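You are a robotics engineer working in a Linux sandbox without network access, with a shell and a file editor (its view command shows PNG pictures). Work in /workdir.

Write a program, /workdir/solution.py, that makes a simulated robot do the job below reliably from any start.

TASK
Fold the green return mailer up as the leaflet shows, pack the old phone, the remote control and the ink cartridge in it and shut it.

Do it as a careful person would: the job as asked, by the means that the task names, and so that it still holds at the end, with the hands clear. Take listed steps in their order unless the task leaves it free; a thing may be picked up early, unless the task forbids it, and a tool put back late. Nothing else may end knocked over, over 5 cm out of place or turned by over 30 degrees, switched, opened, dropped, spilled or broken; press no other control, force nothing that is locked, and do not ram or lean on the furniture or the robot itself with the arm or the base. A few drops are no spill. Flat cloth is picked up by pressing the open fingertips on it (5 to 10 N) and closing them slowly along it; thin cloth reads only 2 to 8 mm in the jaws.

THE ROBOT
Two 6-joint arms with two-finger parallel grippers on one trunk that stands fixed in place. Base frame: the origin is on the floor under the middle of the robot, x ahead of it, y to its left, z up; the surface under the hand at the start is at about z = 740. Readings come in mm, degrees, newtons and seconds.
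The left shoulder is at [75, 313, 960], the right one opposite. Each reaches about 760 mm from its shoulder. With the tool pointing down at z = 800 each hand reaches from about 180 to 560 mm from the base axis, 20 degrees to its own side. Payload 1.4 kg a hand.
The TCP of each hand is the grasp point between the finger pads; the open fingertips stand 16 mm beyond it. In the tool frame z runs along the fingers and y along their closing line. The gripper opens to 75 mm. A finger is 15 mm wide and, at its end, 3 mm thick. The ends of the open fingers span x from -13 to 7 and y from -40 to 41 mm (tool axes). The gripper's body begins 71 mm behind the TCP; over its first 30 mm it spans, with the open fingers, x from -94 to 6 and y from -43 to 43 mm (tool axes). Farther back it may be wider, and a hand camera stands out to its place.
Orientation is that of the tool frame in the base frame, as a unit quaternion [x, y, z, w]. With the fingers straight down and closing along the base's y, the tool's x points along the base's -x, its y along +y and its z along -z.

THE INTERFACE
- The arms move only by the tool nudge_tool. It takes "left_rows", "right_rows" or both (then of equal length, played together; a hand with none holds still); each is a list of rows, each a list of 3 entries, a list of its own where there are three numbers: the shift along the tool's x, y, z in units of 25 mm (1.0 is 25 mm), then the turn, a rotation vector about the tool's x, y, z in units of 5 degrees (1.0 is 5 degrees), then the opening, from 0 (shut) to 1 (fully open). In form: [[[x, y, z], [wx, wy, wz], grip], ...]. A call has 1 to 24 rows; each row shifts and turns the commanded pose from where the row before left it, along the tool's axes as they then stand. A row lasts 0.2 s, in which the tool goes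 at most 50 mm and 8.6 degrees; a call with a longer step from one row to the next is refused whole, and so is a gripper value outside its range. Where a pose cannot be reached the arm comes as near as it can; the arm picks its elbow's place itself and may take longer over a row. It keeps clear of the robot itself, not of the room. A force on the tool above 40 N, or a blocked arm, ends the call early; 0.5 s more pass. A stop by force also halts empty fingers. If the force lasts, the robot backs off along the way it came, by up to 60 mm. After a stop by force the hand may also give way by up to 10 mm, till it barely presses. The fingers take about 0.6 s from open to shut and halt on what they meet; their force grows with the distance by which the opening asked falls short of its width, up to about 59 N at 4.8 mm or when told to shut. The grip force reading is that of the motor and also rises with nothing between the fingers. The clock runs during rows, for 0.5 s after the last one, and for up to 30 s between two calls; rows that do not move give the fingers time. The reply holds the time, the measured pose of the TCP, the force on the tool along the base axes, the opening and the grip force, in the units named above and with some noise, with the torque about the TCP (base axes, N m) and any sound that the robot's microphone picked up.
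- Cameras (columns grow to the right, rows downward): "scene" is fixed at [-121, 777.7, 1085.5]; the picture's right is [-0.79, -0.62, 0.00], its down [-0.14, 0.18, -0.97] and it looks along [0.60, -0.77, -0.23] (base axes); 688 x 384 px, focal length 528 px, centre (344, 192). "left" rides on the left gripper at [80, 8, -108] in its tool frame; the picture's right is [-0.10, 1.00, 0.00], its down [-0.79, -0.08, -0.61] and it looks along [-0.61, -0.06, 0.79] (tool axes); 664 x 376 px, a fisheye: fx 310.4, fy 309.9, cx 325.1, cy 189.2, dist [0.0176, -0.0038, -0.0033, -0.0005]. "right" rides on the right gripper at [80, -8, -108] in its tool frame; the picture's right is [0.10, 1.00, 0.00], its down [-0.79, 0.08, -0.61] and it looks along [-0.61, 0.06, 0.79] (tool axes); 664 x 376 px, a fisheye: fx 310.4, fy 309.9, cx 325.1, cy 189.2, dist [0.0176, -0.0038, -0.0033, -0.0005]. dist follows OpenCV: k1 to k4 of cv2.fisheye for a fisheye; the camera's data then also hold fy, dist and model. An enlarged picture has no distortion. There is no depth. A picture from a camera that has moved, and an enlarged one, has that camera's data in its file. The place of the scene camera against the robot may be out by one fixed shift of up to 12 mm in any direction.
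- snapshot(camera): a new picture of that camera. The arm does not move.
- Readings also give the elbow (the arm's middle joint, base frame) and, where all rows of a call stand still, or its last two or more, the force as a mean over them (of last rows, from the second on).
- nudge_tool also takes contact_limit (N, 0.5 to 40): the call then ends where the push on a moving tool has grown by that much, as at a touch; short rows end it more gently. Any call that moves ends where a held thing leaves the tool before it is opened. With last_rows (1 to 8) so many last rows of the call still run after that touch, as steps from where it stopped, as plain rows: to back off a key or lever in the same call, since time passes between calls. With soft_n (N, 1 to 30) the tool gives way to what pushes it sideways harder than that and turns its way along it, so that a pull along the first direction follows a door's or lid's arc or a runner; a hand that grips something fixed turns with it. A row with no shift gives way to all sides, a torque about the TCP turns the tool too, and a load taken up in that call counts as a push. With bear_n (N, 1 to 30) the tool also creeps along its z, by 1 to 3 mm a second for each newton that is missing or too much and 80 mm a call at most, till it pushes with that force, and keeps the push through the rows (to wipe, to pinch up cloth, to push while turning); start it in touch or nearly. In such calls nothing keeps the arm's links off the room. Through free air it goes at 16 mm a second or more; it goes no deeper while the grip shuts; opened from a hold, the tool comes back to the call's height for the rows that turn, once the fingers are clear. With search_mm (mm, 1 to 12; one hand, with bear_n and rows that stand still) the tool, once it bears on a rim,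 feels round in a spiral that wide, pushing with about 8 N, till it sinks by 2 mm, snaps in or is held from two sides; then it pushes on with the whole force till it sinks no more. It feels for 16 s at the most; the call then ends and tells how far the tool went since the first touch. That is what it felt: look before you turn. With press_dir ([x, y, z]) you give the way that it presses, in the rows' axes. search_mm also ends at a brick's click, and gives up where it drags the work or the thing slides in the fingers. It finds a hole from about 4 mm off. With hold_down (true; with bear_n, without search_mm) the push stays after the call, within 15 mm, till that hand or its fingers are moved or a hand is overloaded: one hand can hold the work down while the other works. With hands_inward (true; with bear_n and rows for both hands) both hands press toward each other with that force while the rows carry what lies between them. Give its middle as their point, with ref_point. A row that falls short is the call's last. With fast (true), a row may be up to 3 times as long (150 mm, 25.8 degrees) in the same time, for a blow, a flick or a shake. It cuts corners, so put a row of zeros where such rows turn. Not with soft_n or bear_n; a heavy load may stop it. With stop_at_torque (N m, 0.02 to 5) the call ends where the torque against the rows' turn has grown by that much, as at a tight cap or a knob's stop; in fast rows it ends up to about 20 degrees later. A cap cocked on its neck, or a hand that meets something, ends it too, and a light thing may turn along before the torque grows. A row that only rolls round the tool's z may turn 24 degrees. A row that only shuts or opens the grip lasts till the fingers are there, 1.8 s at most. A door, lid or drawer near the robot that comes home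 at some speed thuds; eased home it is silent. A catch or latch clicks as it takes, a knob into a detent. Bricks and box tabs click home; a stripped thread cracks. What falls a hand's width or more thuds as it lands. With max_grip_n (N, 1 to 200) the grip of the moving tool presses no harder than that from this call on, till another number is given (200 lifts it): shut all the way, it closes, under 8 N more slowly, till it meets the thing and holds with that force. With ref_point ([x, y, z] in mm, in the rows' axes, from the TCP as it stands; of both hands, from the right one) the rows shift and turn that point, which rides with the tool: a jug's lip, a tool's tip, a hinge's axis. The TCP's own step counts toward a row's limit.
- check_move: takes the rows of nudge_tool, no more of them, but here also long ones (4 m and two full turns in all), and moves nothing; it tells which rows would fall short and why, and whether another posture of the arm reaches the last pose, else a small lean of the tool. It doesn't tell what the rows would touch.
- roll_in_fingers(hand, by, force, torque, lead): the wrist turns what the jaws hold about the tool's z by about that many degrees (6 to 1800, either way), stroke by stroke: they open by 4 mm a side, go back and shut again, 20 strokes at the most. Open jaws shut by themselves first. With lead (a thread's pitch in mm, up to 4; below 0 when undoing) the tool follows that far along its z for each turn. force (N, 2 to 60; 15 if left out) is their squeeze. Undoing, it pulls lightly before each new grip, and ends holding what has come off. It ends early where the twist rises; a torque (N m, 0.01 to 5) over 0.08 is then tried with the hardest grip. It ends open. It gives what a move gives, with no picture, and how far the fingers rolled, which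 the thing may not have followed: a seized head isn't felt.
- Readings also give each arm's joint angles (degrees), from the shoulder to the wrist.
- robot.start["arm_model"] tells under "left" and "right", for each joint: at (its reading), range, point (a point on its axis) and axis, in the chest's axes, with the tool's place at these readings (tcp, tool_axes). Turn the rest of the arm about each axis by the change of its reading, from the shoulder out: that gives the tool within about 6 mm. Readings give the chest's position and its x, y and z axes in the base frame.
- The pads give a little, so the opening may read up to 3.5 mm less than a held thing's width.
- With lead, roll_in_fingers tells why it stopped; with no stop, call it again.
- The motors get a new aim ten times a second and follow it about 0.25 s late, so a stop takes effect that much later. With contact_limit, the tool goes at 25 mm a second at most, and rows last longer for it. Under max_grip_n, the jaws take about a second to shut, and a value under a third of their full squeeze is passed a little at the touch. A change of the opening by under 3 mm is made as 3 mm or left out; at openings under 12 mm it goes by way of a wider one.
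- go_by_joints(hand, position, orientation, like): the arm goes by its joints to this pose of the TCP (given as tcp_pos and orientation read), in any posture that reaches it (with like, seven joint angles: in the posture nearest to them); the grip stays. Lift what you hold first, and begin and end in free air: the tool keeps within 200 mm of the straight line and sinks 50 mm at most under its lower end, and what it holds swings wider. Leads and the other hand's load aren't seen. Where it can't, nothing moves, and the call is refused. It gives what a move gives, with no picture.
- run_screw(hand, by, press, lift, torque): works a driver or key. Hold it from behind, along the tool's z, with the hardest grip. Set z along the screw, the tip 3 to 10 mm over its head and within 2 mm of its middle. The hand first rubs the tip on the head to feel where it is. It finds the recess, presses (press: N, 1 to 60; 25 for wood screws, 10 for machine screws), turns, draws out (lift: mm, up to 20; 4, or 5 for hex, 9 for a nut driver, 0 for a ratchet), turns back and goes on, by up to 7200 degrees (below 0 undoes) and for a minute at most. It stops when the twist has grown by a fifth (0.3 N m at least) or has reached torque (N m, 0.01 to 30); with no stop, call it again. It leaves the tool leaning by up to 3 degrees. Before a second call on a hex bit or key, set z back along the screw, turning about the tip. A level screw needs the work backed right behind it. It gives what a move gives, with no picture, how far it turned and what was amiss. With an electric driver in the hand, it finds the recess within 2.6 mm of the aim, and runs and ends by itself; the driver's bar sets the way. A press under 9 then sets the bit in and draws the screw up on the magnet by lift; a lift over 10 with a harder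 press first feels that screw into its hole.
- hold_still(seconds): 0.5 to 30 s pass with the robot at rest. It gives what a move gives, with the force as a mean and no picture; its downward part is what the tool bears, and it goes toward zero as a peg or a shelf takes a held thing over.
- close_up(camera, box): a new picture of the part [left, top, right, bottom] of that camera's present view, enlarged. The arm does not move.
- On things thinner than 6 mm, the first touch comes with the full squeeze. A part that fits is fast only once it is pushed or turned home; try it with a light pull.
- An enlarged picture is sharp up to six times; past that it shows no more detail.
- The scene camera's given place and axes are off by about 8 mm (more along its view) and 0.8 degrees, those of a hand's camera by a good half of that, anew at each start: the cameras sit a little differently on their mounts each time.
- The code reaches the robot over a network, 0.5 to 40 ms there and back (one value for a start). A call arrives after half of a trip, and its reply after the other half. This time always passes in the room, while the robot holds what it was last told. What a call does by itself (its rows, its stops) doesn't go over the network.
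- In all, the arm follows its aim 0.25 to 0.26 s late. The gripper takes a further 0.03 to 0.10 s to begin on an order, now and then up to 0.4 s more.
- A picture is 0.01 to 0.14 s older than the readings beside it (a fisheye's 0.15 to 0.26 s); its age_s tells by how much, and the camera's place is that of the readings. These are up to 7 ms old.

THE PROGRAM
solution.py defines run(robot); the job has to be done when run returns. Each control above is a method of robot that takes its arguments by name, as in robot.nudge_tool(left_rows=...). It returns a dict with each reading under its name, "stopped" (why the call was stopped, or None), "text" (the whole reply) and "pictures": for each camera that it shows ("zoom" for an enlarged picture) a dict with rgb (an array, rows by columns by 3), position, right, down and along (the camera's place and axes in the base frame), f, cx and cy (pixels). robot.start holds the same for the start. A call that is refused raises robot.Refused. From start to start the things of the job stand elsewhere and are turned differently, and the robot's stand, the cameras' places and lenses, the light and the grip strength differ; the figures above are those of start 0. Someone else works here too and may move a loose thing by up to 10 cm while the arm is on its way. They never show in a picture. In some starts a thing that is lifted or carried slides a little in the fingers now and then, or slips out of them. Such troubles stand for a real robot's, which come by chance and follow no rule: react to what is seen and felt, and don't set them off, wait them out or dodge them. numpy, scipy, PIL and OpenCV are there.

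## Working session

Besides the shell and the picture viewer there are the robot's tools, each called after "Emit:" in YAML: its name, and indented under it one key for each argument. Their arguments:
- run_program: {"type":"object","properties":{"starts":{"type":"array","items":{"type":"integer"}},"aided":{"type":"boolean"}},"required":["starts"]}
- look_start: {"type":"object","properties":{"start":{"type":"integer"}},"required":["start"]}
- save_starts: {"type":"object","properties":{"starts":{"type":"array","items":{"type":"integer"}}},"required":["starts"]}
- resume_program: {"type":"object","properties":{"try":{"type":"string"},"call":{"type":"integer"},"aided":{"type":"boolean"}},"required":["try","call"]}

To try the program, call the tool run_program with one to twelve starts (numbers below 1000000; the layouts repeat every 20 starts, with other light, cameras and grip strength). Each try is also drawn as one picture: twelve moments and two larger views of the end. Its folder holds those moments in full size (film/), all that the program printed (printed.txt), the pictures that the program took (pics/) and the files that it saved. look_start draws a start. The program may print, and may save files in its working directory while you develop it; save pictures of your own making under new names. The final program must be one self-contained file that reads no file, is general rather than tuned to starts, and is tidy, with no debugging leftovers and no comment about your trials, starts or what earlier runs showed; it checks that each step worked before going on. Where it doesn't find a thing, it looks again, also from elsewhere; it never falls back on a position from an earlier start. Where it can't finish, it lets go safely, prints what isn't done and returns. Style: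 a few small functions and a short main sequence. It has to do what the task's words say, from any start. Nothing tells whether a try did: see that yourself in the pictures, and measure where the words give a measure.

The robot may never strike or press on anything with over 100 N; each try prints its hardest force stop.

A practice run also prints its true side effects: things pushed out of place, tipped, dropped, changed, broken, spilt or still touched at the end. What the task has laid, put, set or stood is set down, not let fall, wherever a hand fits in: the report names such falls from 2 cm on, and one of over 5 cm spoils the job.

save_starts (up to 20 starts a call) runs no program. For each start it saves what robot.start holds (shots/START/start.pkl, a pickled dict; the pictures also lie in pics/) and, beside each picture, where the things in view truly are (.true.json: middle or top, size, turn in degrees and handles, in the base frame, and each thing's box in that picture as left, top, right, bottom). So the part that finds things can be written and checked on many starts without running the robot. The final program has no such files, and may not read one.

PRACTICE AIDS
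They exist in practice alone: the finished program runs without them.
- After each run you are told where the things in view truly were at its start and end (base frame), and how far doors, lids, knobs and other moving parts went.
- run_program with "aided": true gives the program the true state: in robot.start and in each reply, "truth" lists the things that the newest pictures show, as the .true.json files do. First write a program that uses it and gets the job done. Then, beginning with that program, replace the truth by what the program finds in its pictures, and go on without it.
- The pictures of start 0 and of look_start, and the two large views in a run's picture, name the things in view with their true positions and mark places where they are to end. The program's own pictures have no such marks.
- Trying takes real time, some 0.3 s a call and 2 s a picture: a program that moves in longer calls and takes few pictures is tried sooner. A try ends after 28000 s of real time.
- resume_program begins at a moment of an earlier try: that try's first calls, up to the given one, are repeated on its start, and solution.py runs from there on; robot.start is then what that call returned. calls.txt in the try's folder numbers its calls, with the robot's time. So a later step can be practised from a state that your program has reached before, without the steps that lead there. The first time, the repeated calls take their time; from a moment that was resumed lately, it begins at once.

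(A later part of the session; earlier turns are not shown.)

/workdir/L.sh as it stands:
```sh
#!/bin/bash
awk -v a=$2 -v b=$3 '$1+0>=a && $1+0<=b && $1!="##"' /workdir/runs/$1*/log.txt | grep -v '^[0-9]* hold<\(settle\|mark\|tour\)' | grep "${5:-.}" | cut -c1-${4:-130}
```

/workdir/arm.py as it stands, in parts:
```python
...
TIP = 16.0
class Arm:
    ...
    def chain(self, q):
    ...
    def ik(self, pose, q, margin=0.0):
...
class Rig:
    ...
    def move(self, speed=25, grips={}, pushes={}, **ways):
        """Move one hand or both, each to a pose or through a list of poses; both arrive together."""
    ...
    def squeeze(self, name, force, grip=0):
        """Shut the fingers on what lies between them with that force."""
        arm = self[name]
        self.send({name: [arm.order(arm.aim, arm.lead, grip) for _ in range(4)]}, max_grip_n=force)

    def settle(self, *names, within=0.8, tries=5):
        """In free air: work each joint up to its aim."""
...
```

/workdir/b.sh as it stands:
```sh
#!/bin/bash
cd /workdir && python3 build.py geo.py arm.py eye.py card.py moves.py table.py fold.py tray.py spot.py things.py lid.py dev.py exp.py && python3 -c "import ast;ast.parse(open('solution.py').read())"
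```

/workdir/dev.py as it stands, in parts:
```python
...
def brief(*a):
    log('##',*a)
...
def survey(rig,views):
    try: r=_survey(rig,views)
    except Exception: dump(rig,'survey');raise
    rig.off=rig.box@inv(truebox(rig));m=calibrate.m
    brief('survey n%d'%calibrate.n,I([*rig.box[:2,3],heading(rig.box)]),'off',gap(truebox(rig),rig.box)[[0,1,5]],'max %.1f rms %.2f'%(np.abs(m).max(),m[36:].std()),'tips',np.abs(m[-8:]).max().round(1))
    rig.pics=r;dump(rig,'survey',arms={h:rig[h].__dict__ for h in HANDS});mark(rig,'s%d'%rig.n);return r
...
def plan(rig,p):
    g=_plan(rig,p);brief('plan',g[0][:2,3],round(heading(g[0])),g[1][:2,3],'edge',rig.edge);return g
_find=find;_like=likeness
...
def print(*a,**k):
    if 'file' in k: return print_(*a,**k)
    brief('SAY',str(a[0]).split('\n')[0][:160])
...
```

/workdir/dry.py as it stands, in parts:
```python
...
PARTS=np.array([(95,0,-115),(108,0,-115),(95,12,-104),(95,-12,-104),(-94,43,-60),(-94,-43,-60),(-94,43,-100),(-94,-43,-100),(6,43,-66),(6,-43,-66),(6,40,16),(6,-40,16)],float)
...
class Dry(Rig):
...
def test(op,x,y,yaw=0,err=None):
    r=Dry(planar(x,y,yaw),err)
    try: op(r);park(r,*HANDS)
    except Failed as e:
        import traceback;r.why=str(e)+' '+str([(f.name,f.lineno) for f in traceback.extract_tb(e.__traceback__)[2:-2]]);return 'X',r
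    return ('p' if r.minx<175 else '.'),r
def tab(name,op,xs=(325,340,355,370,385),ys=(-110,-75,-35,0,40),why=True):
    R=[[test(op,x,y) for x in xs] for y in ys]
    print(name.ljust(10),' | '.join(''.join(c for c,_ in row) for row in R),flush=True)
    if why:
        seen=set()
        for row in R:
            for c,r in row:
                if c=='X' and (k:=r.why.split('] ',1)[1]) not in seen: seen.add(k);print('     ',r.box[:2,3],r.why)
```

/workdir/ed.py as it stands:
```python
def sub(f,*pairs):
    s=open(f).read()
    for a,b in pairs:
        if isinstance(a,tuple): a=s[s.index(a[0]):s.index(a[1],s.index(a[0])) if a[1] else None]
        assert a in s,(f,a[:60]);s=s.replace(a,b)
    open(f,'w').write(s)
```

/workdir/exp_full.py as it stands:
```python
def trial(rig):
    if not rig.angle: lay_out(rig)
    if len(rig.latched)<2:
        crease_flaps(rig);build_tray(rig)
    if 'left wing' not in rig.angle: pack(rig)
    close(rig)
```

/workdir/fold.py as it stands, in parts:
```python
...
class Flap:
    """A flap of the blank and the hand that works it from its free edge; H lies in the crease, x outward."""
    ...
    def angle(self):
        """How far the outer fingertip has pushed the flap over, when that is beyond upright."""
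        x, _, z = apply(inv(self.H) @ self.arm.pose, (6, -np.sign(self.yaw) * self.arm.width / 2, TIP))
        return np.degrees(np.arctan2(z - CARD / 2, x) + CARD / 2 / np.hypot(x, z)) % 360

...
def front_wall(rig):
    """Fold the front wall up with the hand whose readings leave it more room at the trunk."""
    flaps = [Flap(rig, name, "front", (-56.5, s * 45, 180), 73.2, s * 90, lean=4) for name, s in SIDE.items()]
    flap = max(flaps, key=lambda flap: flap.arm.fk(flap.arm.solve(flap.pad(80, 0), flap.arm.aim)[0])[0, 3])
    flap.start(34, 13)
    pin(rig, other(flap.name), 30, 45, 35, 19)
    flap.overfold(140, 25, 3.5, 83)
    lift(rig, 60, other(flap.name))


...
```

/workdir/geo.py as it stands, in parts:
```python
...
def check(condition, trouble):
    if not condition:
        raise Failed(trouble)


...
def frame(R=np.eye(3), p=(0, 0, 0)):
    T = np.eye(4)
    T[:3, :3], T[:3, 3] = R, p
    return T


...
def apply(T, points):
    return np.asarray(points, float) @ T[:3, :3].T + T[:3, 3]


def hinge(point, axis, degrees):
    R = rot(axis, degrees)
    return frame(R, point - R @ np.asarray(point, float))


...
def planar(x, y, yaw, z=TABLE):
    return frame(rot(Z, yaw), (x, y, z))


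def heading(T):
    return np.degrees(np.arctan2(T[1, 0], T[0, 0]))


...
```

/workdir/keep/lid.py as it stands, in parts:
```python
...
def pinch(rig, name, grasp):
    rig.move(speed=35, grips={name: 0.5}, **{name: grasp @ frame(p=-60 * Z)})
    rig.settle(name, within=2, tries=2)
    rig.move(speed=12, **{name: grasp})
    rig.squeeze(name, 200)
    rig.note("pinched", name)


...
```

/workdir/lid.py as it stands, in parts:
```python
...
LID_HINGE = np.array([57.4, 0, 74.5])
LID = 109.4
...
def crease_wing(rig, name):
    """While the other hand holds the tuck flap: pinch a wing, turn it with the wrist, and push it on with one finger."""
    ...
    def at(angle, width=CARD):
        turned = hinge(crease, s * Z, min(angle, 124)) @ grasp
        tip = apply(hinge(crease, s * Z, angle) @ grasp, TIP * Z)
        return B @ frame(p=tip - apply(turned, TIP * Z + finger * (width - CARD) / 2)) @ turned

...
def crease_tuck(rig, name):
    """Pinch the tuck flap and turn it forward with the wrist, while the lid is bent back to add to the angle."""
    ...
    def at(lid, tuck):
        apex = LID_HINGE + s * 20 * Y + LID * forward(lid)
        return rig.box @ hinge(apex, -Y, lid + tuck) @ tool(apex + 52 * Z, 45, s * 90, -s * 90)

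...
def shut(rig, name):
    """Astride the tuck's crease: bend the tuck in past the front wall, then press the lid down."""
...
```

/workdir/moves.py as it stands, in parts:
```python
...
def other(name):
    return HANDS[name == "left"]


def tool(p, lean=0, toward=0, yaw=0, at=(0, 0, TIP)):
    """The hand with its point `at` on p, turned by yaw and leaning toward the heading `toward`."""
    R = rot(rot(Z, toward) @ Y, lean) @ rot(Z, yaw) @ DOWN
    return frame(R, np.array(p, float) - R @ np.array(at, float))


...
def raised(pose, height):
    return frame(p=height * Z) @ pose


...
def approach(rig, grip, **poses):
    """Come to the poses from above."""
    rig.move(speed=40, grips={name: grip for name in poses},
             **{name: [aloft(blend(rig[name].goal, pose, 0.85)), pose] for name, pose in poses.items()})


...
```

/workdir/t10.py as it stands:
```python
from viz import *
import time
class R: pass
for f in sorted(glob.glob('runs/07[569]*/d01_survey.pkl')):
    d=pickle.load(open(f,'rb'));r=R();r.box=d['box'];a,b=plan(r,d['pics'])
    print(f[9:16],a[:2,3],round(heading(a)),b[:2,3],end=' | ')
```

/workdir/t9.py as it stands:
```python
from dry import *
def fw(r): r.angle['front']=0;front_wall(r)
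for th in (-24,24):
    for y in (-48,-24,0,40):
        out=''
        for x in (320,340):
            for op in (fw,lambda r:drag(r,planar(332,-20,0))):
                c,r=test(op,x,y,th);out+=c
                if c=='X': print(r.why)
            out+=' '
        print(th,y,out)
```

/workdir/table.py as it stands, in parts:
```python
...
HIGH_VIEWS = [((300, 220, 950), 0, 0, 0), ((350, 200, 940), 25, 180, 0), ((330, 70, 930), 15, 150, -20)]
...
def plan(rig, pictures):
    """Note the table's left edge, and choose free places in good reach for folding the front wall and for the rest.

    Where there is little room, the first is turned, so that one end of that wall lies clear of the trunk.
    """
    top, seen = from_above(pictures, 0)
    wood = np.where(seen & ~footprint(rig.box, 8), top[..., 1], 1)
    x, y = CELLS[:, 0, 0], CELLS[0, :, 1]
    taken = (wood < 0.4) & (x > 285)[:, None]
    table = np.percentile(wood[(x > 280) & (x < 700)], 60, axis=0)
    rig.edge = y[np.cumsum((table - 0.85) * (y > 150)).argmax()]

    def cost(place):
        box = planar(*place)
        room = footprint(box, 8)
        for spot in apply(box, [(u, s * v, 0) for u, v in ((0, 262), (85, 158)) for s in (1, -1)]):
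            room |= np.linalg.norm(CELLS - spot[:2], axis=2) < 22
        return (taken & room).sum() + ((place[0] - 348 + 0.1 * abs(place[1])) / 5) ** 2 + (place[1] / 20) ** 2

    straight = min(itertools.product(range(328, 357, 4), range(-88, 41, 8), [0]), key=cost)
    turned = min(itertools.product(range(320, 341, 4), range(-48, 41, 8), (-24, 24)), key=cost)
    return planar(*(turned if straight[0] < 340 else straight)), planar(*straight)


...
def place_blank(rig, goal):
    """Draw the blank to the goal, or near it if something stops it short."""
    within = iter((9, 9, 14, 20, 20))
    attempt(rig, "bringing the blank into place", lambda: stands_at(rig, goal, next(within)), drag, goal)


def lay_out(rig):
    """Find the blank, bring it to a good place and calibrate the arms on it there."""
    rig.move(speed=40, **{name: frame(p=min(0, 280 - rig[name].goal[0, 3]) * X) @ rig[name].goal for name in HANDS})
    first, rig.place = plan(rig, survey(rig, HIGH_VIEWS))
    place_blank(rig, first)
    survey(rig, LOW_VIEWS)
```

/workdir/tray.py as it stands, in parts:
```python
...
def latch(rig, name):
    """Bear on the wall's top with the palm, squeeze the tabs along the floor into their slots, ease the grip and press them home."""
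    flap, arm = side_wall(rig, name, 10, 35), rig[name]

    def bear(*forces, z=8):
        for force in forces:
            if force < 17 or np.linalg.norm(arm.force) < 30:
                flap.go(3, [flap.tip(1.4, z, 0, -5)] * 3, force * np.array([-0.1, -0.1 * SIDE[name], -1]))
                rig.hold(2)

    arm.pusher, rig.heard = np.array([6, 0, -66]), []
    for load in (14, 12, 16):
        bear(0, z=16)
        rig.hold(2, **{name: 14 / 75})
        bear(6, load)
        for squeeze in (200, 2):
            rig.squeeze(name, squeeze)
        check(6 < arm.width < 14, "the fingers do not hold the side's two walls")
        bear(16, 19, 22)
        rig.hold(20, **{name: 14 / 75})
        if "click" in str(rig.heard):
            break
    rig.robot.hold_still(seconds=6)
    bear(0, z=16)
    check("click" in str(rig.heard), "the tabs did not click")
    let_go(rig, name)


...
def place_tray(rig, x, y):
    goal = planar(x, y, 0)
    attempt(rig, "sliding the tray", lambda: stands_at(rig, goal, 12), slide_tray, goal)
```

```bash
cd /workdir && cat > exp.py <<'E'
def trial(rig):
    a=rig['left'];brief('range',a.range[5])
    def ok(T):
        rows=a.rows([(raised(frame(p=100*X)@T,100),1.),(frame(p=30*X)@T,1.),(T,1.)])
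        t=rig.robot.check_move(left_rows=rows)['text']
        return 'fall short' not in t
    for y in (0,60,120):
      for lean in (3,):
        out=''
        for yaw in (-135,-114,-102,-90,-78,-66,-45,0,45,66,90):
            lo,hi=150,320
            if not ok(tool((hi,y,742),lean,180,yaw)): out+=' %d:X'%yaw;continue
            for _ in range(6):
                m=(lo+hi)/2
                if ok(tool((m,y,742),lean,180,yaw)): hi=m
                else: lo=m
            out+=' %d:%d'%(yaw,hi)
        brief('y',y,'lean',lean,out)
    out=''
    for lean,z in ((3,742),(0,742),(-5,742),(-10,742),(-20,742),(0,760),(0,780),(0,820)):
            lo,hi=150,320
            for _ in range(6):
                m=(lo+hi)/2
                if ok(tool((m,45,z),lean,180,-90)): hi=m
                else: lo=m
            out+=' %d,%d:%d'%(lean,z,hi)
    brief(out)
E
./b.sh; grep -a '^##' runs/084_start108/log.txt | tail -12 | cut -c1-160; grep -a "^## plan" runs/084*/log.txt | cut -c14-; ./L.sh 084_start108 1085 1112 | head -20; sed -n '/^def crease_wing/,$p' lid.py
```

```text
## SAY creasing the left wing: a move was cut short: stopped in row 6 (left hand): the arm was blocked; the commanded pose is now the measured one
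## ! let_go<back_off ['stopped in row 4 (left hand): the arm was blocked (forearm on something outside); the comm']
## 1107 close [364 -34 0] e0.9,-2.0,0.2 q0.92 lw=1/-0
## ! approach<pinch ['stopped in row 6 (left hand): the arm was blocked; the commanded pose is now the measured ']
## SAY creasing the left wing: a move was cut short: stopped in row 6 (left hand): the arm was blocked; the commanded pose is now the measured one
## ! let_go<back_off ['stopped in row 4 (left hand): the arm was blocked; the commanded pose is now the measured ']
## 1139 close [366 -32 0] e1.9,-0.5,0.2 q0.92 lw=2/-0
## ! approach<pinch ['stopped in row 6 (left hand): the arm was blocked (hand on something outside); the command']
## SAY creasing the left wing: a move was cut short: stopped in row 6 (left hand): the arm was blocked (hand on something outside); the commanded pose is now th
## ! let_go<back_off ['stopped in row 4 (left hand): the arm was blocked; the commanded pose is now the measured ']
## 1172 close [367 -31 0] e3.3,-0.5,0.2 q0.92 lw=0/-0
## FAILED creasing the left wing [('close', 1599), ('attempt', 792), ('check', 23)]
t100/log.txt:## plan [348.   0.] 0 [348.   0.] edge 444
t101/log.txt:## plan [348.   0.] 0 [348.   0.] edge 408
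t103/log.txt:## plan [348.   0.] 0 [348.   0.] edge 332
t106/log.txt:## plan [348.   0.] 0 [348.   0.] edge 376
t108/log.txt:## plan [344.  -8.] 0 [344.  -8.] edge 276
t109/log.txt:## plan [344.  24.] 0 [344.  24.] edge 444
t110/log.txt:## plan [340. -72.] 0 [340. -72.] edge 388
t112/log.txt:## plan [332.  24.] -24 [328. -24.] edge 336
t114/log.txt:## plan [340.  -8.] -24 [332. -88.] edge 284
t117/log.txt:## plan [348.   0.] 0 [348.   0.] edge 392
1085 squeeze<pinch R[55 -67 207] o[-3 1 -2] w2.2 
1087 approach<pinch L[25 206 175] o[0 0 0] w39.0 
1088 let_go<back_off L[25 208 175] o[0 2 -1] w39.0 R[55 -67 207] o[-3 1 -2] w2.2 
1090 let_go<back_off L[25 208 175] o[0 2 -1] w74.9 R[55 -67 207] o[-3 1 -2] w2.2 
1091 let_go<back_off L[7 212 188] o[0 0 0] w74.9 box=[369 -30 742 0 0] phon=[385 -39 751 89 0] cont=[381 -42 783 269 0] cart=[381 
1093 let_go<back_off L[-7 211 203] o[-3 0 1] w74.9 R[55 -67 207] o[-3 1 -2] w2.2 
1094 let_go<back_off L[-7 211 203] o[-3 0 1] w74.9 R[54 -67 207] o[-3 1 -2] w2.2 
1096 let_go<back_off L[1 204 223] o[0 -1 1] w74.9 R[54 -67 207] o[-3 1 -2] w2.2 
1097 let_go<back_off L[1 204 223] o[0 -1 1] w74.9 R[54 -67 207] o[-3 1 -2] w2.2 
1097 let_go<back_off L[1 204 223] o[0 0 0] w74.9 
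1098 park<let_go L[1 204 223] o[0 0 0] w74.9 
1100 park<let_go L[-46 246 220] o[-2 -4 0] w74.9 
1101 let_go<back_off L[-43 250 220] o[1 0 0] w74.9 R[54 -67 207] o[0 0 0] w2.2 
1103 let_go<back_off L[-43 250 220] o[1 0 0] w74.9 R[54 -67 207] o[0 0 0] w74.9 
1104 let_go<back_off R[53 -134 227] o[-1 -1 -3] w74.9 
1105 park<let_go R[52 -134 228] o[-3 -1 -2] w74.9 
1107 park<let_go R[-45 -243 221] o[0 6 1] w74.9 
1109 mark<track L[-44 251 219] o[1 0 -1] w74.9 R[-45 -249 220] o[-1 0 0] w74.9 
1112 approach<pinch R[58 -127 225] o[0 -2 -4] w37.1 
1112 settle<pinch L[-44 251 219] o[1 0 -1] w74.9 R[58 -125 228] o[0 0 -1] w37.1 
def crease_wing(rig, name):
    """While the other hand holds the tuck flap: pinch a wing, turn it with the wrist, and push it on with one finger."""
    s, B, arm = SIDE[name], rig.box, rig[name]
    crease, grasp = np.array([57.4, s * 87, 136]), tool((57.4, s * 135, 136), 58, s * 90, -s * 90)
    finger = np.sign(grasp[0, 1]) * Y

    def at(angle, width=CARD):
        turned = hinge(crease, s * Z, min(angle, 124)) @ grasp
        tip = apply(hinge(crease, s * Z, angle) @ grasp, TIP * Z)
        return B @ frame(p=tip - apply(turned, TIP * Z + finger * (width - CARD) / 2)) @ turned

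    def reached():
        rig.hold(1)
        u, v, _ = apply(inv(B) @ arm.pose, TIP * Z + finger * (arm.width - CARD) / 2) - crease
        return np.degrees(np.arctan2(-u, s * v)) % 360

    pinch(rig, other(name), B @ tool(LID_HINGE + (0, -s * 68, LID + 25), 70, -s * 90, s * 90))
    pinch(rig, name, at(0))
    rig.move(speed=12, **{name: [at(angle) for angle in np.linspace(5, 124, 12)]})
    arm.pusher = TIP * Z + finger * 8.5
    rig.move(speed=5, grips={name: 17 / 75}, **{name: at(129, 17)})
    now, share = reached(), 1
    for _ in range(10):
        rig.move(speed=4, pushes={name: B[:3, :3] @ (share, -s * share / 2, 0)}, **{name: at(min(now + 18, 158), 17)})
        before, now = now, reached()
        if now > 154:
            break
        share = min(1.75, share + 0.25 * (now < before + 8))
    rig.robot.hold_still(seconds=14)
    rig.move(speed=10, pushes={name: 0 * Z}, **{name: [at(angle, 17) for angle in np.linspace(141, 88, 4)]})
    arm.pusher = TIP * Z
    rig.move(speed=15, **{name: arm.goal @ frame(p=-55 * Z)})
    park(rig, name)
    let_go(rig, other(name), 50)
    rig.angle[name + " wing"] = 90


def crease_tuck(rig, name):
    """Pinch the tuck flap and turn it forward with the wrist, while the lid is bent back to add to the angle."""
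    s, now = SIDE[name], (rig.angle.get("lid", 0), rig.angle.get("tuck", 0))

    def at(lid, tuck):
        apex = LID_HINGE + s * 20 * Y + LID * forward(lid)
        return rig.box @ hinge(apex, -Y, lid + tuck) @ tool(apex + 52 * Z, 45, s * 90, -s * 90)

    pin(rig, other(name), -25, 93, 35, 12, 77)
    pinch(rig, name, at(*now), 0.7)
    rig[name].pusher = apply(inv(at(0, 0)) @ rig.box, LID_HINGE + s * 20 * Y + LID * Z)
    rig.move(speed=10, pushes={name: rig.box[:3, :3] @ (1.5, 0, -5)}, **{name: [at(*a) for a in np.linspace(now, (-32, 114), 14)]})
    check(rig[name].width > 1.2, "the tuck flap slipped away")
    rig.robot.hold_still(seconds=12)
    rig.move(speed=12, pushes={name: 0 * Z}, **{name: [at(*a) for a in np.linspace((-32, 114), (8, 62), 8)]})
    rig.angle.update(lid=0, tuck=64)
    let_go(rig, name, 55)
    lift(rig, 40, other(name))


def shut(rig, name):
    """Astride the tuck's crease: bend the tuck in past the front wall, then press the lid down."""
    s, B, reach = SIDE[name], rig.box, 50
    lid, tuck = rig.angle["back"] + rig.angle.get("lid", 0) - 90, rig.angle["tuck"]

    def astride(lid, tuck, width, lean, finger):
        apex = LID_HINGE + (0, s * 10, 0) + LID * forward(lid)
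        if finger < 0:
            p = apex + reach * forward(lid + tuck) - 1.4 * forward(lid + tuck + 90)
        else:
            p = apex - reach * forward(lid) - 1.4 * forward(lid + 90)
        corner = (6, finger * s * width / 2, TIP)
        return B @ tool(p, lean, 180, -s * 90, corner) @ hinge(corner, Y, -np.interp(lid, (60, 90), (58, 25)))

    def go(lid, tuck, width, lean, finger, down):
        rig[name].pusher = np.array([6, (finger > 0) * s * width / 2, TIP])
        rig.move(speed=6, grips={name: width / 75}, pushes={name: -down * Z},
                 **{name: astride(lid, tuck, width, lean, finger)})

    def lean(lid, tuck):
        return np.clip(lid + tuck / 2 - 90, -32, 24)

    inside = lid > 66 and tuck > 75
    first = astride(lid, 90, 75, 3, 1) if inside else astride(lid, tuck, 75, lean(lid, tuck), -1)
    rig.move(speed=35, grips={name: 1}, **{name: [frame(p=B[:3, 1] * s * 50) @ raised(first, 35), raised(first, 20)]})
    rig.move(speed=15, **{name: raised(first, 5)})
    rig.settle(name, within=2, tries=2)
    if not inside:
        go(lid, tuck + 3, 75, lean(lid, tuck), -1, 2)
        way = [(lid + 6, 90), (lid + 12, 100)] if lid < 12 else [(lid + 2, 114)]
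        way += [(a, b) for a, b in ((25, 106), (38, 114), (50, 118), (60, 118), (68, 114)) if a > way[-1][0]]
        for lid, tuck in way:
            go(lid, tuck, min(75, 2 * reach * np.cos(np.radians(tuck / 2)) + 2.4), lean(lid, tuck), -1, 3 + 0.5 * (lid > 20))
    B = frame(p=gap(rig[name].goal, rig[name].pose)[:3] * (1, 1, 0)) @ B
    go(max(lid, 76), 90, 75, 3, 1, 7)
    go(91, 90, 75, -3, 1, 11)
    rig.robot.hold_still(seconds=20)
    rig.angle.update(lid=91, tuck=88)
    lift(rig, 120, name)


def close(rig):
    place_tray(rig, 366, -35)
    for name in HANDS:
        attempt(rig, "creasing the %s wing" % name, lambda: rig.angle.get(name + " wing", 0) > 62, crease_wing, name,
                worked=[name + " wing"])
    attempt(rig, "creasing the tuck flap", lambda: rig.angle.get("tuck", 0) > 50, crease_tuck, "left", worked=["lid", "tuck"])
    place_tray(rig, 362, -38)
    attempt(rig, "shutting the lid", lambda: rig.angle["lid"] > 85, shut, "left", worked=["lid", "tuck"])
    flaps = ["left wing", "right wing", "tuck"]
    track(rig, worked=flaps)
    check(all(rig.angle[part] > 60 for part in flaps), "a flap of the lid is not inside")
```

Emit:
run_program:
  starts: [112]
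  aided: true

```text
start 112: the program ran to its end; ended at 0 s after 189 calls; force stops 0; side effects: none; picture: runs/085_start112/film.png
truly, at the start (base frame, mm): green return mailer middle [249.0, 7.0, 741.0], turned -91.0 degrees; old phone middle [491.0, -282.0, 748.0], turned 36.0 degrees; green return mailer inside top [253.0, 7.0, 743.0], turned -91.0 degrees; remote control middle [571.0, 182.0, 748.0], turned -111.0 degrees; ink cartridge middle [495.0, 278.0, 748.0], turned 58.0 degrees; green return mailer right back ear middle [338.0, -114.0, 741.0], turned to 0.0 degrees (shut 90.0, open 0.0); green return mailer right outer wall middle [246.0, -128.0, 741.0], turned to -0.0 degrees (shut 90.0, open 0.0); green return mailer right wall top middle [245.0, -167.0, 741.0], turned to 0.0 degrees (shut 90.0, open 0.0); green return mailer back wall middle [342.0, 6.0, 741.0], turned to -0.0 degrees (shut 90.0, open 0.0); green return mailer right lid wing middle [430.0, -110.0, 741.0], turned to 0.0 degrees (shut 90.0, open 0.0); green return mailer right inner wall middle [245.0, -207.0, 741.0], turned to 0.0 degrees (shut 90.0, open 0.0); green return mailer lid middle [433.0, 4.0, 741.0], turned to -0.0 degrees (shut 90.0, open 0.0); green return mailer right front ear middle [155.0, -111.0, 741.0], turned to -0.0 degrees (shut 90.0, open 0.0); green return mailer front wall middle [156.0, 9.0, 741.0], turned to -0.0 degrees (shut 90.0, open 0.0); green return mailer left back ear middle [342.0, 126.0, 741.0], turned to 0.0 degrees (shut 90.0, open 0.0); green return mailer tuck flap middle [521.0, 3.0, 741.0], turned to -0.0 degrees (shut 90.0, open 0.0)
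truly, at the end (base frame, mm): green return mailer middle [249.0, 7.0, 741.0], turned -91.0 degrees; old phone middle [491.0, -282.0, 748.0], turned 36.0 degrees; green return mailer inside top [253.0, 7.0, 743.0], turned -91.0 degrees; remote control middle [571.0, 182.0, 748.0], turned -111.0 degrees; ink cartridge middle [495.0, 278.0, 748.0], turned 58.0 degrees; green return mailer right back ear middle [338.0, -114.0, 741.0], turned to 0.0 degrees (shut 90.0, open 0.0); green return mailer right outer wall middle [246.0, -128.0, 741.0], turned to -0.0 degrees (shut 90.0, open 0.0); green return mailer right wall top middle [245.0, -167.0, 741.0], turned to 0.0 degrees (shut 90.0, open 0.0); green return mailer back wall middle [342.0, 6.0, 741.0], turned to -0.0 degrees (shut 90.0, open 0.0); green return mailer right lid wing middle [430.0, -110.0, 741.0], turned to 0.0 degrees (shut 90.0, open 0.0); green return mailer right inner wall middle [245.0, -207.0, 741.0], turned to 0.0 degrees (shut 90.0, open 0.0); green return mailer lid middle [433.0, 4.0, 741.0], turned to -0.0 degrees (shut 90.0, open 0.0); green return mailer right front ear middle [155.0, -111.0, 741.0], turned to -0.0 degrees (shut 90.0, open 0.0); green return mailer front wall middle [156.0, 9.0, 741.0], turned to -0.0 degrees (shut 90.0, open 0.0); green return mailer left back ear middle [342.0, 126.0, 741.0], turned to 0.0 degrees (shut 90.0, open 0.0); green return mailer tuck flap middle [521.0, 3.0, 741.0], turned to -0.0 degrees (shut 90.0, open 0.0)
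truly, parts that move: green return mailer right back ear turns from 90 (shut) to 0 (open) degrees: 0 at the start, 0 to 0 on the way, 0 at the end; green return mailer right outer wall turns from 90 (shut) to 0 (open) degrees: -0 at the start, -0 to -0 on the way, -0 at the end; green return mailer right wall top turns from 90 (shut) to 0 (open) degrees: 0 at the start, 0 to 0 on the way, 0 at the end; green return mailer back wall turns from 90 (shut) to 0 (open) degrees: -0 at the start, -0 to -0 on the way, -0 at the end; green return mailer right lid wing turns from 90 (shut) to 0 (open) degrees: 0 at the start, 0 to 0 on the way, 0 at the end; green return mailer right inner wall turns from 90 (shut) to 0 (open) degrees: 0 at the start, 0 to 0 on the way, 0 at the end; green return mailer lid turns from 90 (shut) to 0 (open) degrees: -0 at the start, -0 to -0 on the way, -0 at the end; green return mailer right front ear turns from 90 (shut) to 0 (open) degrees: -0 at the start, -0 to -0 on the way, -0 at the end
```

```bash
cd /workdir && grep -a '^##' runs/085*/log.txt | cut -c1-200
```

```text
## range [-118.  118.]
## y 0 lean 3  -135:X -114:X -102:X -90:X -78:X -66:X -45:X 0:X 45:290 66:285 90:X
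## y 60 lean 3  -135:X -114:X -102:X -90:X -78:X -66:320 -45:290 0:173 45:213 66:227 90:X
## y 120 lean 3  -135:277 -114:261 -102:245 -90:229 -78:229 -66:227 -45:216 0:256 45:216 66:227 90:314
##  3,742:320 0,742:320 -5,742:320 -10,742:320 -20,742:320 0,760:320 0,780:320 0,820:320
## END {'rbe': 0, 'ro': 0, 'rt': 0, 'B': 0, 'rw': 0, 'ri': 0, 'Lid': 0, 'rfe': 0, 'F': 0, 'lbe': 0, 'Tuck': 0}
```

```bash
cd /workdir && for d in runs/07[5-9]* runs/084*; do e=$(grep -a "^## plan" $d/log.txt | head -1 | awk '{print $NF}'); [ -n "$e" ] && [ $e -lt 340 ] && echo -n "$(basename $d) $e $(grep -a '^## \(END\|FAILED\)' $d/log.txt | cut -c4-36) | "; done; echo; cat > t11.py <<'E'
from dry import *
import dry
_s=Dry.send
def send(s,rows,**o):
    _s(s,rows,**o)
    a=s['left']
    for T,_ in rows.get('left',[]):
        q=a.ik(T,a.aim)[0];_,P,A=a.chain(q)
        pts=np.vstack([apply(T,PARTS),np.linspace(P[2],P[3],6)+(0,40,0),P[4]+(0,45,0),P[5]+(0,40,0)])
        m=pts[:,0]>370
        if m.any():
            k=pts[m][pts[m,1].argmax()]
            if k[1]>s.far[1]: s.far=k
Dry.send=send;Dry.far=np.zeros(3)
def W(n): return lambda r:crease_wing(r,n)
def sh(n): return lambda r:(r.angle.update(back=90,lid=0,tuck=64),shut(r,n))
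def ct(n): return lambda r:(r.angle.update(tuck=0),crease_tuck(r,n))
for nm,op in (('wingL',W('left')),('wingR',W('right')),('tuckL',ct('left')),('tuckR',ct('right')),('shutL',sh('left')),('shutR',sh('right'))):
    c,r=test(op,366,-35);print(nm,c,r.far.round(),end=' ')
    tab('',op,xs=(335,350,366,380),ys=(-130,-110,-90,-70,-35),why=False)
E
python3 t11.py
```

```text
075_start51 336 END {'ro': 90, 'rt': 87, 'rfe': 9 | 075_start53 332 END {'F': 89, 'rfe': 90, 'li': 10 | 075_start56 248 FAILED rolling the right side [(' | 076_start42 328 FAILED creasing the tuck flap [(' | 076_start64 288 FAILED creasing the tuck flap [(' | 076_start72 332 END {'rbe': 90, 'ro': 90, 'rt': 8 | 076_start76 264 FAILED packing [('pack', 1416)] | 079_start82 332 END {'ro': 90, 'lfe': 90, 'rt': 8 | 079_start92 336 FAILED folding the front wall [(' | 079_start96 248 FAILED packing the remote control | 084_start103 332 END {'lo': 90, 'lt': 88, 'lbe': 9 | 084_start108 276 FAILED creasing the left wing [(' | 084_start112 336 FAILED folding the front wall [(' | 084_start114 284 FAILED folding the front wall [(' | 
wingL . [ 370.  384. 1053.]            XXXX | XXXX | XXXX | pp.. | pp..
wingR . [ 372.  351. 1101.]            XXXX | XXXX | XXXX | pp.. | pp..
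tuckL . [ 372.  372. 1063.]            .... | .... | .... | .... | ....
tuckR X [ 371.  365. 1053.]            XXXX | XXXX | XXXX | XXXX | XXX.
shutL . [ 372.  372. 1056.]            .... | .... | .... | .... | ....
shutR X [0. 0. 0.]            XXXX | XXXX | XXXX | XXXX | ..XX
```

```bash
cd /workdir && python3 - <<'E'
from ed import sub
sub('lid.py',
('''    pinch(rig, other(name), B @ tool(LID_HINGE + (0, -s * 68, LID + 25), 70, -s * 90, s * 90))
    pinch(rig, name, at(0))
    rig.move(speed=12, **{name: [at(angle) for angle in np.linspace(5, 124, 12)]})
''','''    pinch(rig, other(name), B @ tool(LID_HINGE + (0, -s * 60, LID + 25), 45, -s * 90, s * 90))
    askew = hinge(apply(at(0), TIP * Z), s * Z, 28) @ at(0)
    approach(rig, 0.55, **{name: askew @ frame(p=-55 * Z)})
    rig.settle(name, within=2, tries=2)
    rig.move(speed=12, **{name: askew})
    rig.move(speed=4, grips={name: 0.15}, **{name: at(28)})
    rig.squeeze(name, 200)
    check(arm.width > 1.2, "the wing is not in the fingers")
    rig.move(speed=12, **{name: [at(angle) for angle in np.linspace(35, 124, 9)]})
'''))
sub('t11.py',('pts[:,0]>370','pts[:,0]>395'),('np.linspace(P[2],P[3],6)+(0,40,0),P[4]+(0,45,0),P[5]+(0,40,0)','*[np.vstack([np.linspace(P[2],P[3],6),P[4:]])+45*np.array(d) for d in ((0,1,0),(.7,.7,0),(1,0,0))]'),(",('tuckR',ct('right'))",''),(",('shutR',sh('right'))",''),('(-130,-110,-90,-70,-35)','(-70,-50,-35)'))
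E
python3 t11.py; sed -n 1,40p card.py | cut -c1-170
```

```text
wingL . [ 400.  286. 1058.]            pp.. | pp.. | pp..
wingR . [ 400.  300. 1162.]            pp.. | pp.. | pp..
tuckL . [ 397.  295. 1164.]            .... | .... | ....
shutL . [ 396.  330. 1155.]            .... | .... | ....
from eye import *
# ------------------------------------------------------ tracking the mailer

SIDE_PANELS = {
    "outer": ("base", 98.2, [(-57.5, 98.2), (-57.5, 171.4), (57.5, 171.4), (57.5, 98.2)]),
    "top": ("outer", 171.4, [(-54, 171.4), (-53.2, 178), (53.2, 178), (54, 171.4)]),
    "inner": ("top", 178, [(-53.2, 178), (-50.6, 249.3), (50.6, 249.3), (53.2, 178)]),
    "front ear": ("front", 95, [(-127.4, 95), (-125.4, 122.8), (-111.4, 147), (-62, 147), (-60.1, 95)]),
    "back ear": ("back", 95, [(127.4, 95), (125.4, 122.8), (111.4, 147), (62, 147), (60.1, 95)]),
    "wing": ("lid", 87, [(132.5, 87), (137.5, 105), (152.7, 127.4), (179, 150.7), (209.5, 150.7), (233.2, 87)])}
MIDDLE_PANELS = {
    "base": (None, 0, [(-56.5, 98.2), (56.5, 98.2)]),
    "front": ("base", -56.5, [(-119, 0), (-124.5, 9.5), (-129.7, 11), (-129.7, 95.3), (-56.5, 95.3)]),
    "back": ("base", 56.5, [(56.5, 95.3), (129.6, 95.3)]),
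    "lid": ("back", 129.6, [(129.6, 87.4), (239, 87.4)]),
    "tuck": ("lid", 239, [(239, 82.4), (285.5, 82.4), (299.8, 76.4), (305.7, 62.4)])}


def ring(corners, z=0.0):
    """Points along a polygon, so close together that a fisheye does not bend what lies between them."""
    corners = np.c_[corners, np.full(len(corners), z)]
    return np.vstack([np.linspace(a, b, 1 + int(np.linalg.norm(b - a) / 25), endpoint=False)
                      for a, b in zip(corners, np.roll(corners, -1, 0, ))])


def all_panels():
    """Each panel's parent, a point on its crease, the crease's direction and its outline in the flat blank."""
    panels = {part: (parent, np.array([u, 0, CARD / 2]), -Y if u >= 0 else Y, ring(mirrored(half)))
              for part, (parent, u, half) in MIDDLE_PANELS.items()}
    for name, s in SIDE.items():
        for part, (parent, v, corners) in SIDE_PANELS.items():
            panels[name + " " + part] = (parent if parent in MIDDLE_PANELS else name + " " + parent,
                                         np.array([0, s * v, CARD / 2]), s * X, ring(np.array(corners) * (1, s)))
    return panels


PANELS = all_panels()
STOPS = {"outer": 91, "back": 92, "lid": 93}
```

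```bash
cd /workdir && python3 - <<'E'
from ed import sub
sub('t11.py',('(-70,-50,-35)','(-100,-85,-70,-25)'),('why=False','why=True'),('xs=(335,350,366,380)','xs=(355,366,380)'))
sub('fold.py',('''    """Fold the front wall up with the hand whose readings leave it more room at the trunk."""
    flaps = [Flap(rig, name, "front", (-56.5, s * 45, 180)''','''    """Fold the front wall up with the hand that has more room at the trunk."""
    v = -28 if abs(heading(rig.box)) > 10 else 45
    flaps = [Flap(rig, name, "front", (-56.5, s * v, 180)'''),('30, 45, 35, 19','30, 90 - v, 35, 19'))
sub('table.py',
(('    """Note the table\'s left edge','    top, seen = from_above'),'''    """Note the table's left edge, and choose free places for the blank in good reach: a straight one and a turned one."""
'''),
('''        return (taken & room).sum() + ((place[0] - 348 + 0.1 * abs(place[1])) / 5) ** 2 + (place[1] / 20) ** 2
''','''        a, b, _ = place
        return (taken & room).sum() + ((a - 348 + 0.1 * abs(b)) / 5) ** 2 + (b / 20) ** 2 + 5 * max(0, 340 - a)
'''),
('''    return planar(*(turned if straight[0] < 340 else straight)), planar(*straight)
''','''    return planar(*straight), planar(*turned)
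'''),
('''    """Find the blank, bring it to a good place and calibrate the arms on it there."""''',
 '''    """Find the blank, bring it to a good place and calibrate the arms on it there.

    If it has to stay near the trunk, it is turned for a start, which gives more room at the front wall.
    """'''),
('''    first, rig.place = plan(rig, survey(rig, HIGH_VIEWS))
    place_blank(rig, first)
''','''    straight, turned = plan(rig, survey(rig, HIGH_VIEWS))
    place_blank(rig, straight)
    rig.place = planar(*rig.box[:2, 3], 0)
    if rig.box[0, 3] < 334:
        place_blank(rig, turned)
'''))
sub('dev.py',("g[0][:2,3],round(heading(g[0])),g[1][:2,3]","g[0][:2,3],g[1][:2,3],round(heading(g[1]))"))
sub('t10.py',("'runs/07[569]*/d01_survey.pkl')):","'runs/08[4]*/d01_survey.pkl')+glob.glob('runs/079*/d01_survey.pkl')):"),("a[:2,3],round(heading(a)),b[:2,3]","a[:2,3],b[:2,3],round(heading(b))"),('f[9:16]','f[14:17]'))
E
python3 t11.py; python3 t9.py; python3 t10.py
```

```text
wingL . [ 400.  286. 1058.]            ... | p.. | p.. | p..
wingR . [ 400.  300. 1162.]            p.. | p.. | p.. | p..
tuckL . [ 397.  295. 1164.]            ... | ... | ... | ...
shutL . [ 396.  330. 1155.]            ... | ... | ... | ...
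-24 -48 .. .. 
-24 -24 .. .. 
-24 0 .. .. 
the right hand cannot reach [377.  61. 855.] [('front_wall', 111), ('overfold', 91), ('lift', 54)]
-24 40 .. X. 
the left hand cannot reach [357. -69. 883.] [('front_wall', 111), ('overfold', 91), ('lift', 54)]
the left hand cannot reach [377. -69. 841.] [('front_wall', 111), ('overfold', 91), ('lift', 54)]
24 -48 X. X. 
24 -24 .. .. 
24 0 .. .. 
24 40 .. .. 
78/ [348.  -8.] [340. -48.] 24 | 82/ [348. -32.] [340.  -8.] -24 | 87/ [344.  -8.] [340.  -8.] 24 | 92/ [336. -88.] [340.  -8.] -24 | 96/ [340. -64.] [340. -40.] -24 | 99/ [348.   0.] [340.  -8.] 24 | 100 [348.   0.] [340.  -8.] -24 | 101 [348.   0.] [340.  -8.] -24 | 103 [348.   0.] [340.  -8.] -24 | 106 [348.   0.] [340.  -8.] -24 | 108 [344.  -8.] [340. -48.] -24 | 109 [344.  24.] [340.  -8.] 24 | 110 [340. -72.] [340.  -8.] -24 | 112 [332. -64.] [340.  -8.] -24 | 114 [340. -88.] [340.  -8.] -24 | 117 [348.   0.] [340.  -8.] -24 | 
```

```bash
cd /workdir && python3 - <<'E'
from ed import sub
sub('table.py',('5 * max(0, 340 - a)','3 * max(0, 340 - a)'),('range(320, 341, 4), range(-48, 41, 8), (-24, 24)','range(324, 337, 4), range(-24, 25, 8), (-24, 24)'))
sub('lid.py',('''    place_tray(rig, 366, -35)
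''','''    y = np.clip(rig.edge - 345, -85, -35)
    place_tray(rig, 366, y)
'''),('place_tray(rig, 362, -38)','place_tray(rig, 362, y)'))
E
python3 t10.py; cp exp_full.py exp.py; ./b.sh; ./L.sh 084_start106 690 725 150 | sed 's/ R\[.*w2\..//' | tail -22
```

```text
78/ [348.  -8.] [336. -24.] 24 | 82/ [348. -32.] [336. -16.] -24 | 87/ [344.  -8.] [336. -16.] 24 | 92/ [332. -64.] [336. -16.] -24 | 96/ [340. -64.] [332. -24.] -24 | 99/ [348.   0.] [336. -16.] 24 | 100 [348.   0.] [336. -16.] -24 | 101 [348.   0.] [336. -16.] -24 | 103 [348.   0.] [336. -16.] -24 | 106 [348.   0.] [336. -16.] -24 | 108 [344.  -8.] [336. -24.] -24 | 109 [344.  24.] [336.  -8.] 24 | 110 [340. -72.] [336. -16.] -24 | 112 [332. -64.] [336. -16.] -24 | 114 [340. -88.] [336. -16.] -24 | 117 [348.   0.] [336. -16.] -24 | 694 latch<roll_and_latch L[4 91 17] o[-11 -3 5] w14.0 lt=67 li=109
695 latch<roll_and_latch L[4 91 16] o[-11 -3 5] w14.3 f[-9 3 29] lt=70 li=106
696 latch<roll_and_latch L[4 91 16] o[-11 -3 4] w14.3 f[-7 3 28] 
698 squeeze<latch L[4 92 16] o[-10 -2 4] w8.6 f[-7 4 29] li=110
699 squeeze<latch L[4 92 16] o[-10 -2 4] w9.4 f[-6 3 28] 
700 latch<roll_and_latch L[4 93 14] o[-11 -2 3] w9.4 f[-7 3 30] 
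702 latch<roll_and_latch L[4 93 14] o[-11 -2 3] w9.4 f[-6 3 30] 
706 latch<roll_and_latch L[4 89 14] o[-10 -5 3] w16.4 f[-7 2 28] lt=72 li=101
709 latch<roll_and_latch L[7 90 18] o[-7 -5 -1] w14.6 box=[370 9 742 0 0] lt=67 li=109
710 latch<roll_and_latch L[9 90 19] o[-6 -5 0] w14.8 lt=65 li=110
711 latch<roll_and_latch L[9 91 19] o[-6 -3 0] w13.8 li=113
712 latch<roll_and_latch L[9 91 19] o[-5 -3 0] w13.8 
713 latch<roll_and_latch L[9 91 19] o[-5 -3 0] w13.8 
714 latch<roll_and_latch L[9 90 17] o[-5 -4 6] w13.8 lt=70 li=106
715 latch<roll_and_latch L[9 90 17] o[-5 -4 6] w14.0 
716 latch<roll_and_latch L[9 90 17] o[-6 -4 6] w14.0 f[-6 2 25] 
717 latch<roll_and_latch L[9 90 17] o[-6 -4 6] w14.0 f[-4 3 24] 
718 squeeze<latch L[11 90 18] o[0 0 0] w8.6 li=110
719 let_go<back_off L[11 90 18] o[0 0 0] w8.6 
721 let_go<back_off L[13 85 21] o[2 -5 3] w74.9 lo=88 lt=54 li=91
722 let_go<back_off L[-11 86 87] o[3 -1 2] w74.9 box=[368 13 741 1 0] lo=56 lt=38 li=75 lfe=87
723 park<let_go L[-7 81 141] o[7 -6 4] w74.9 
```

```bash
cd /workdir && sed -i 's/for load in (14, 12, 16):/for load in (14, 12, 16, 14):/' tray.py && ./b.sh
```

```text
(no output)
```

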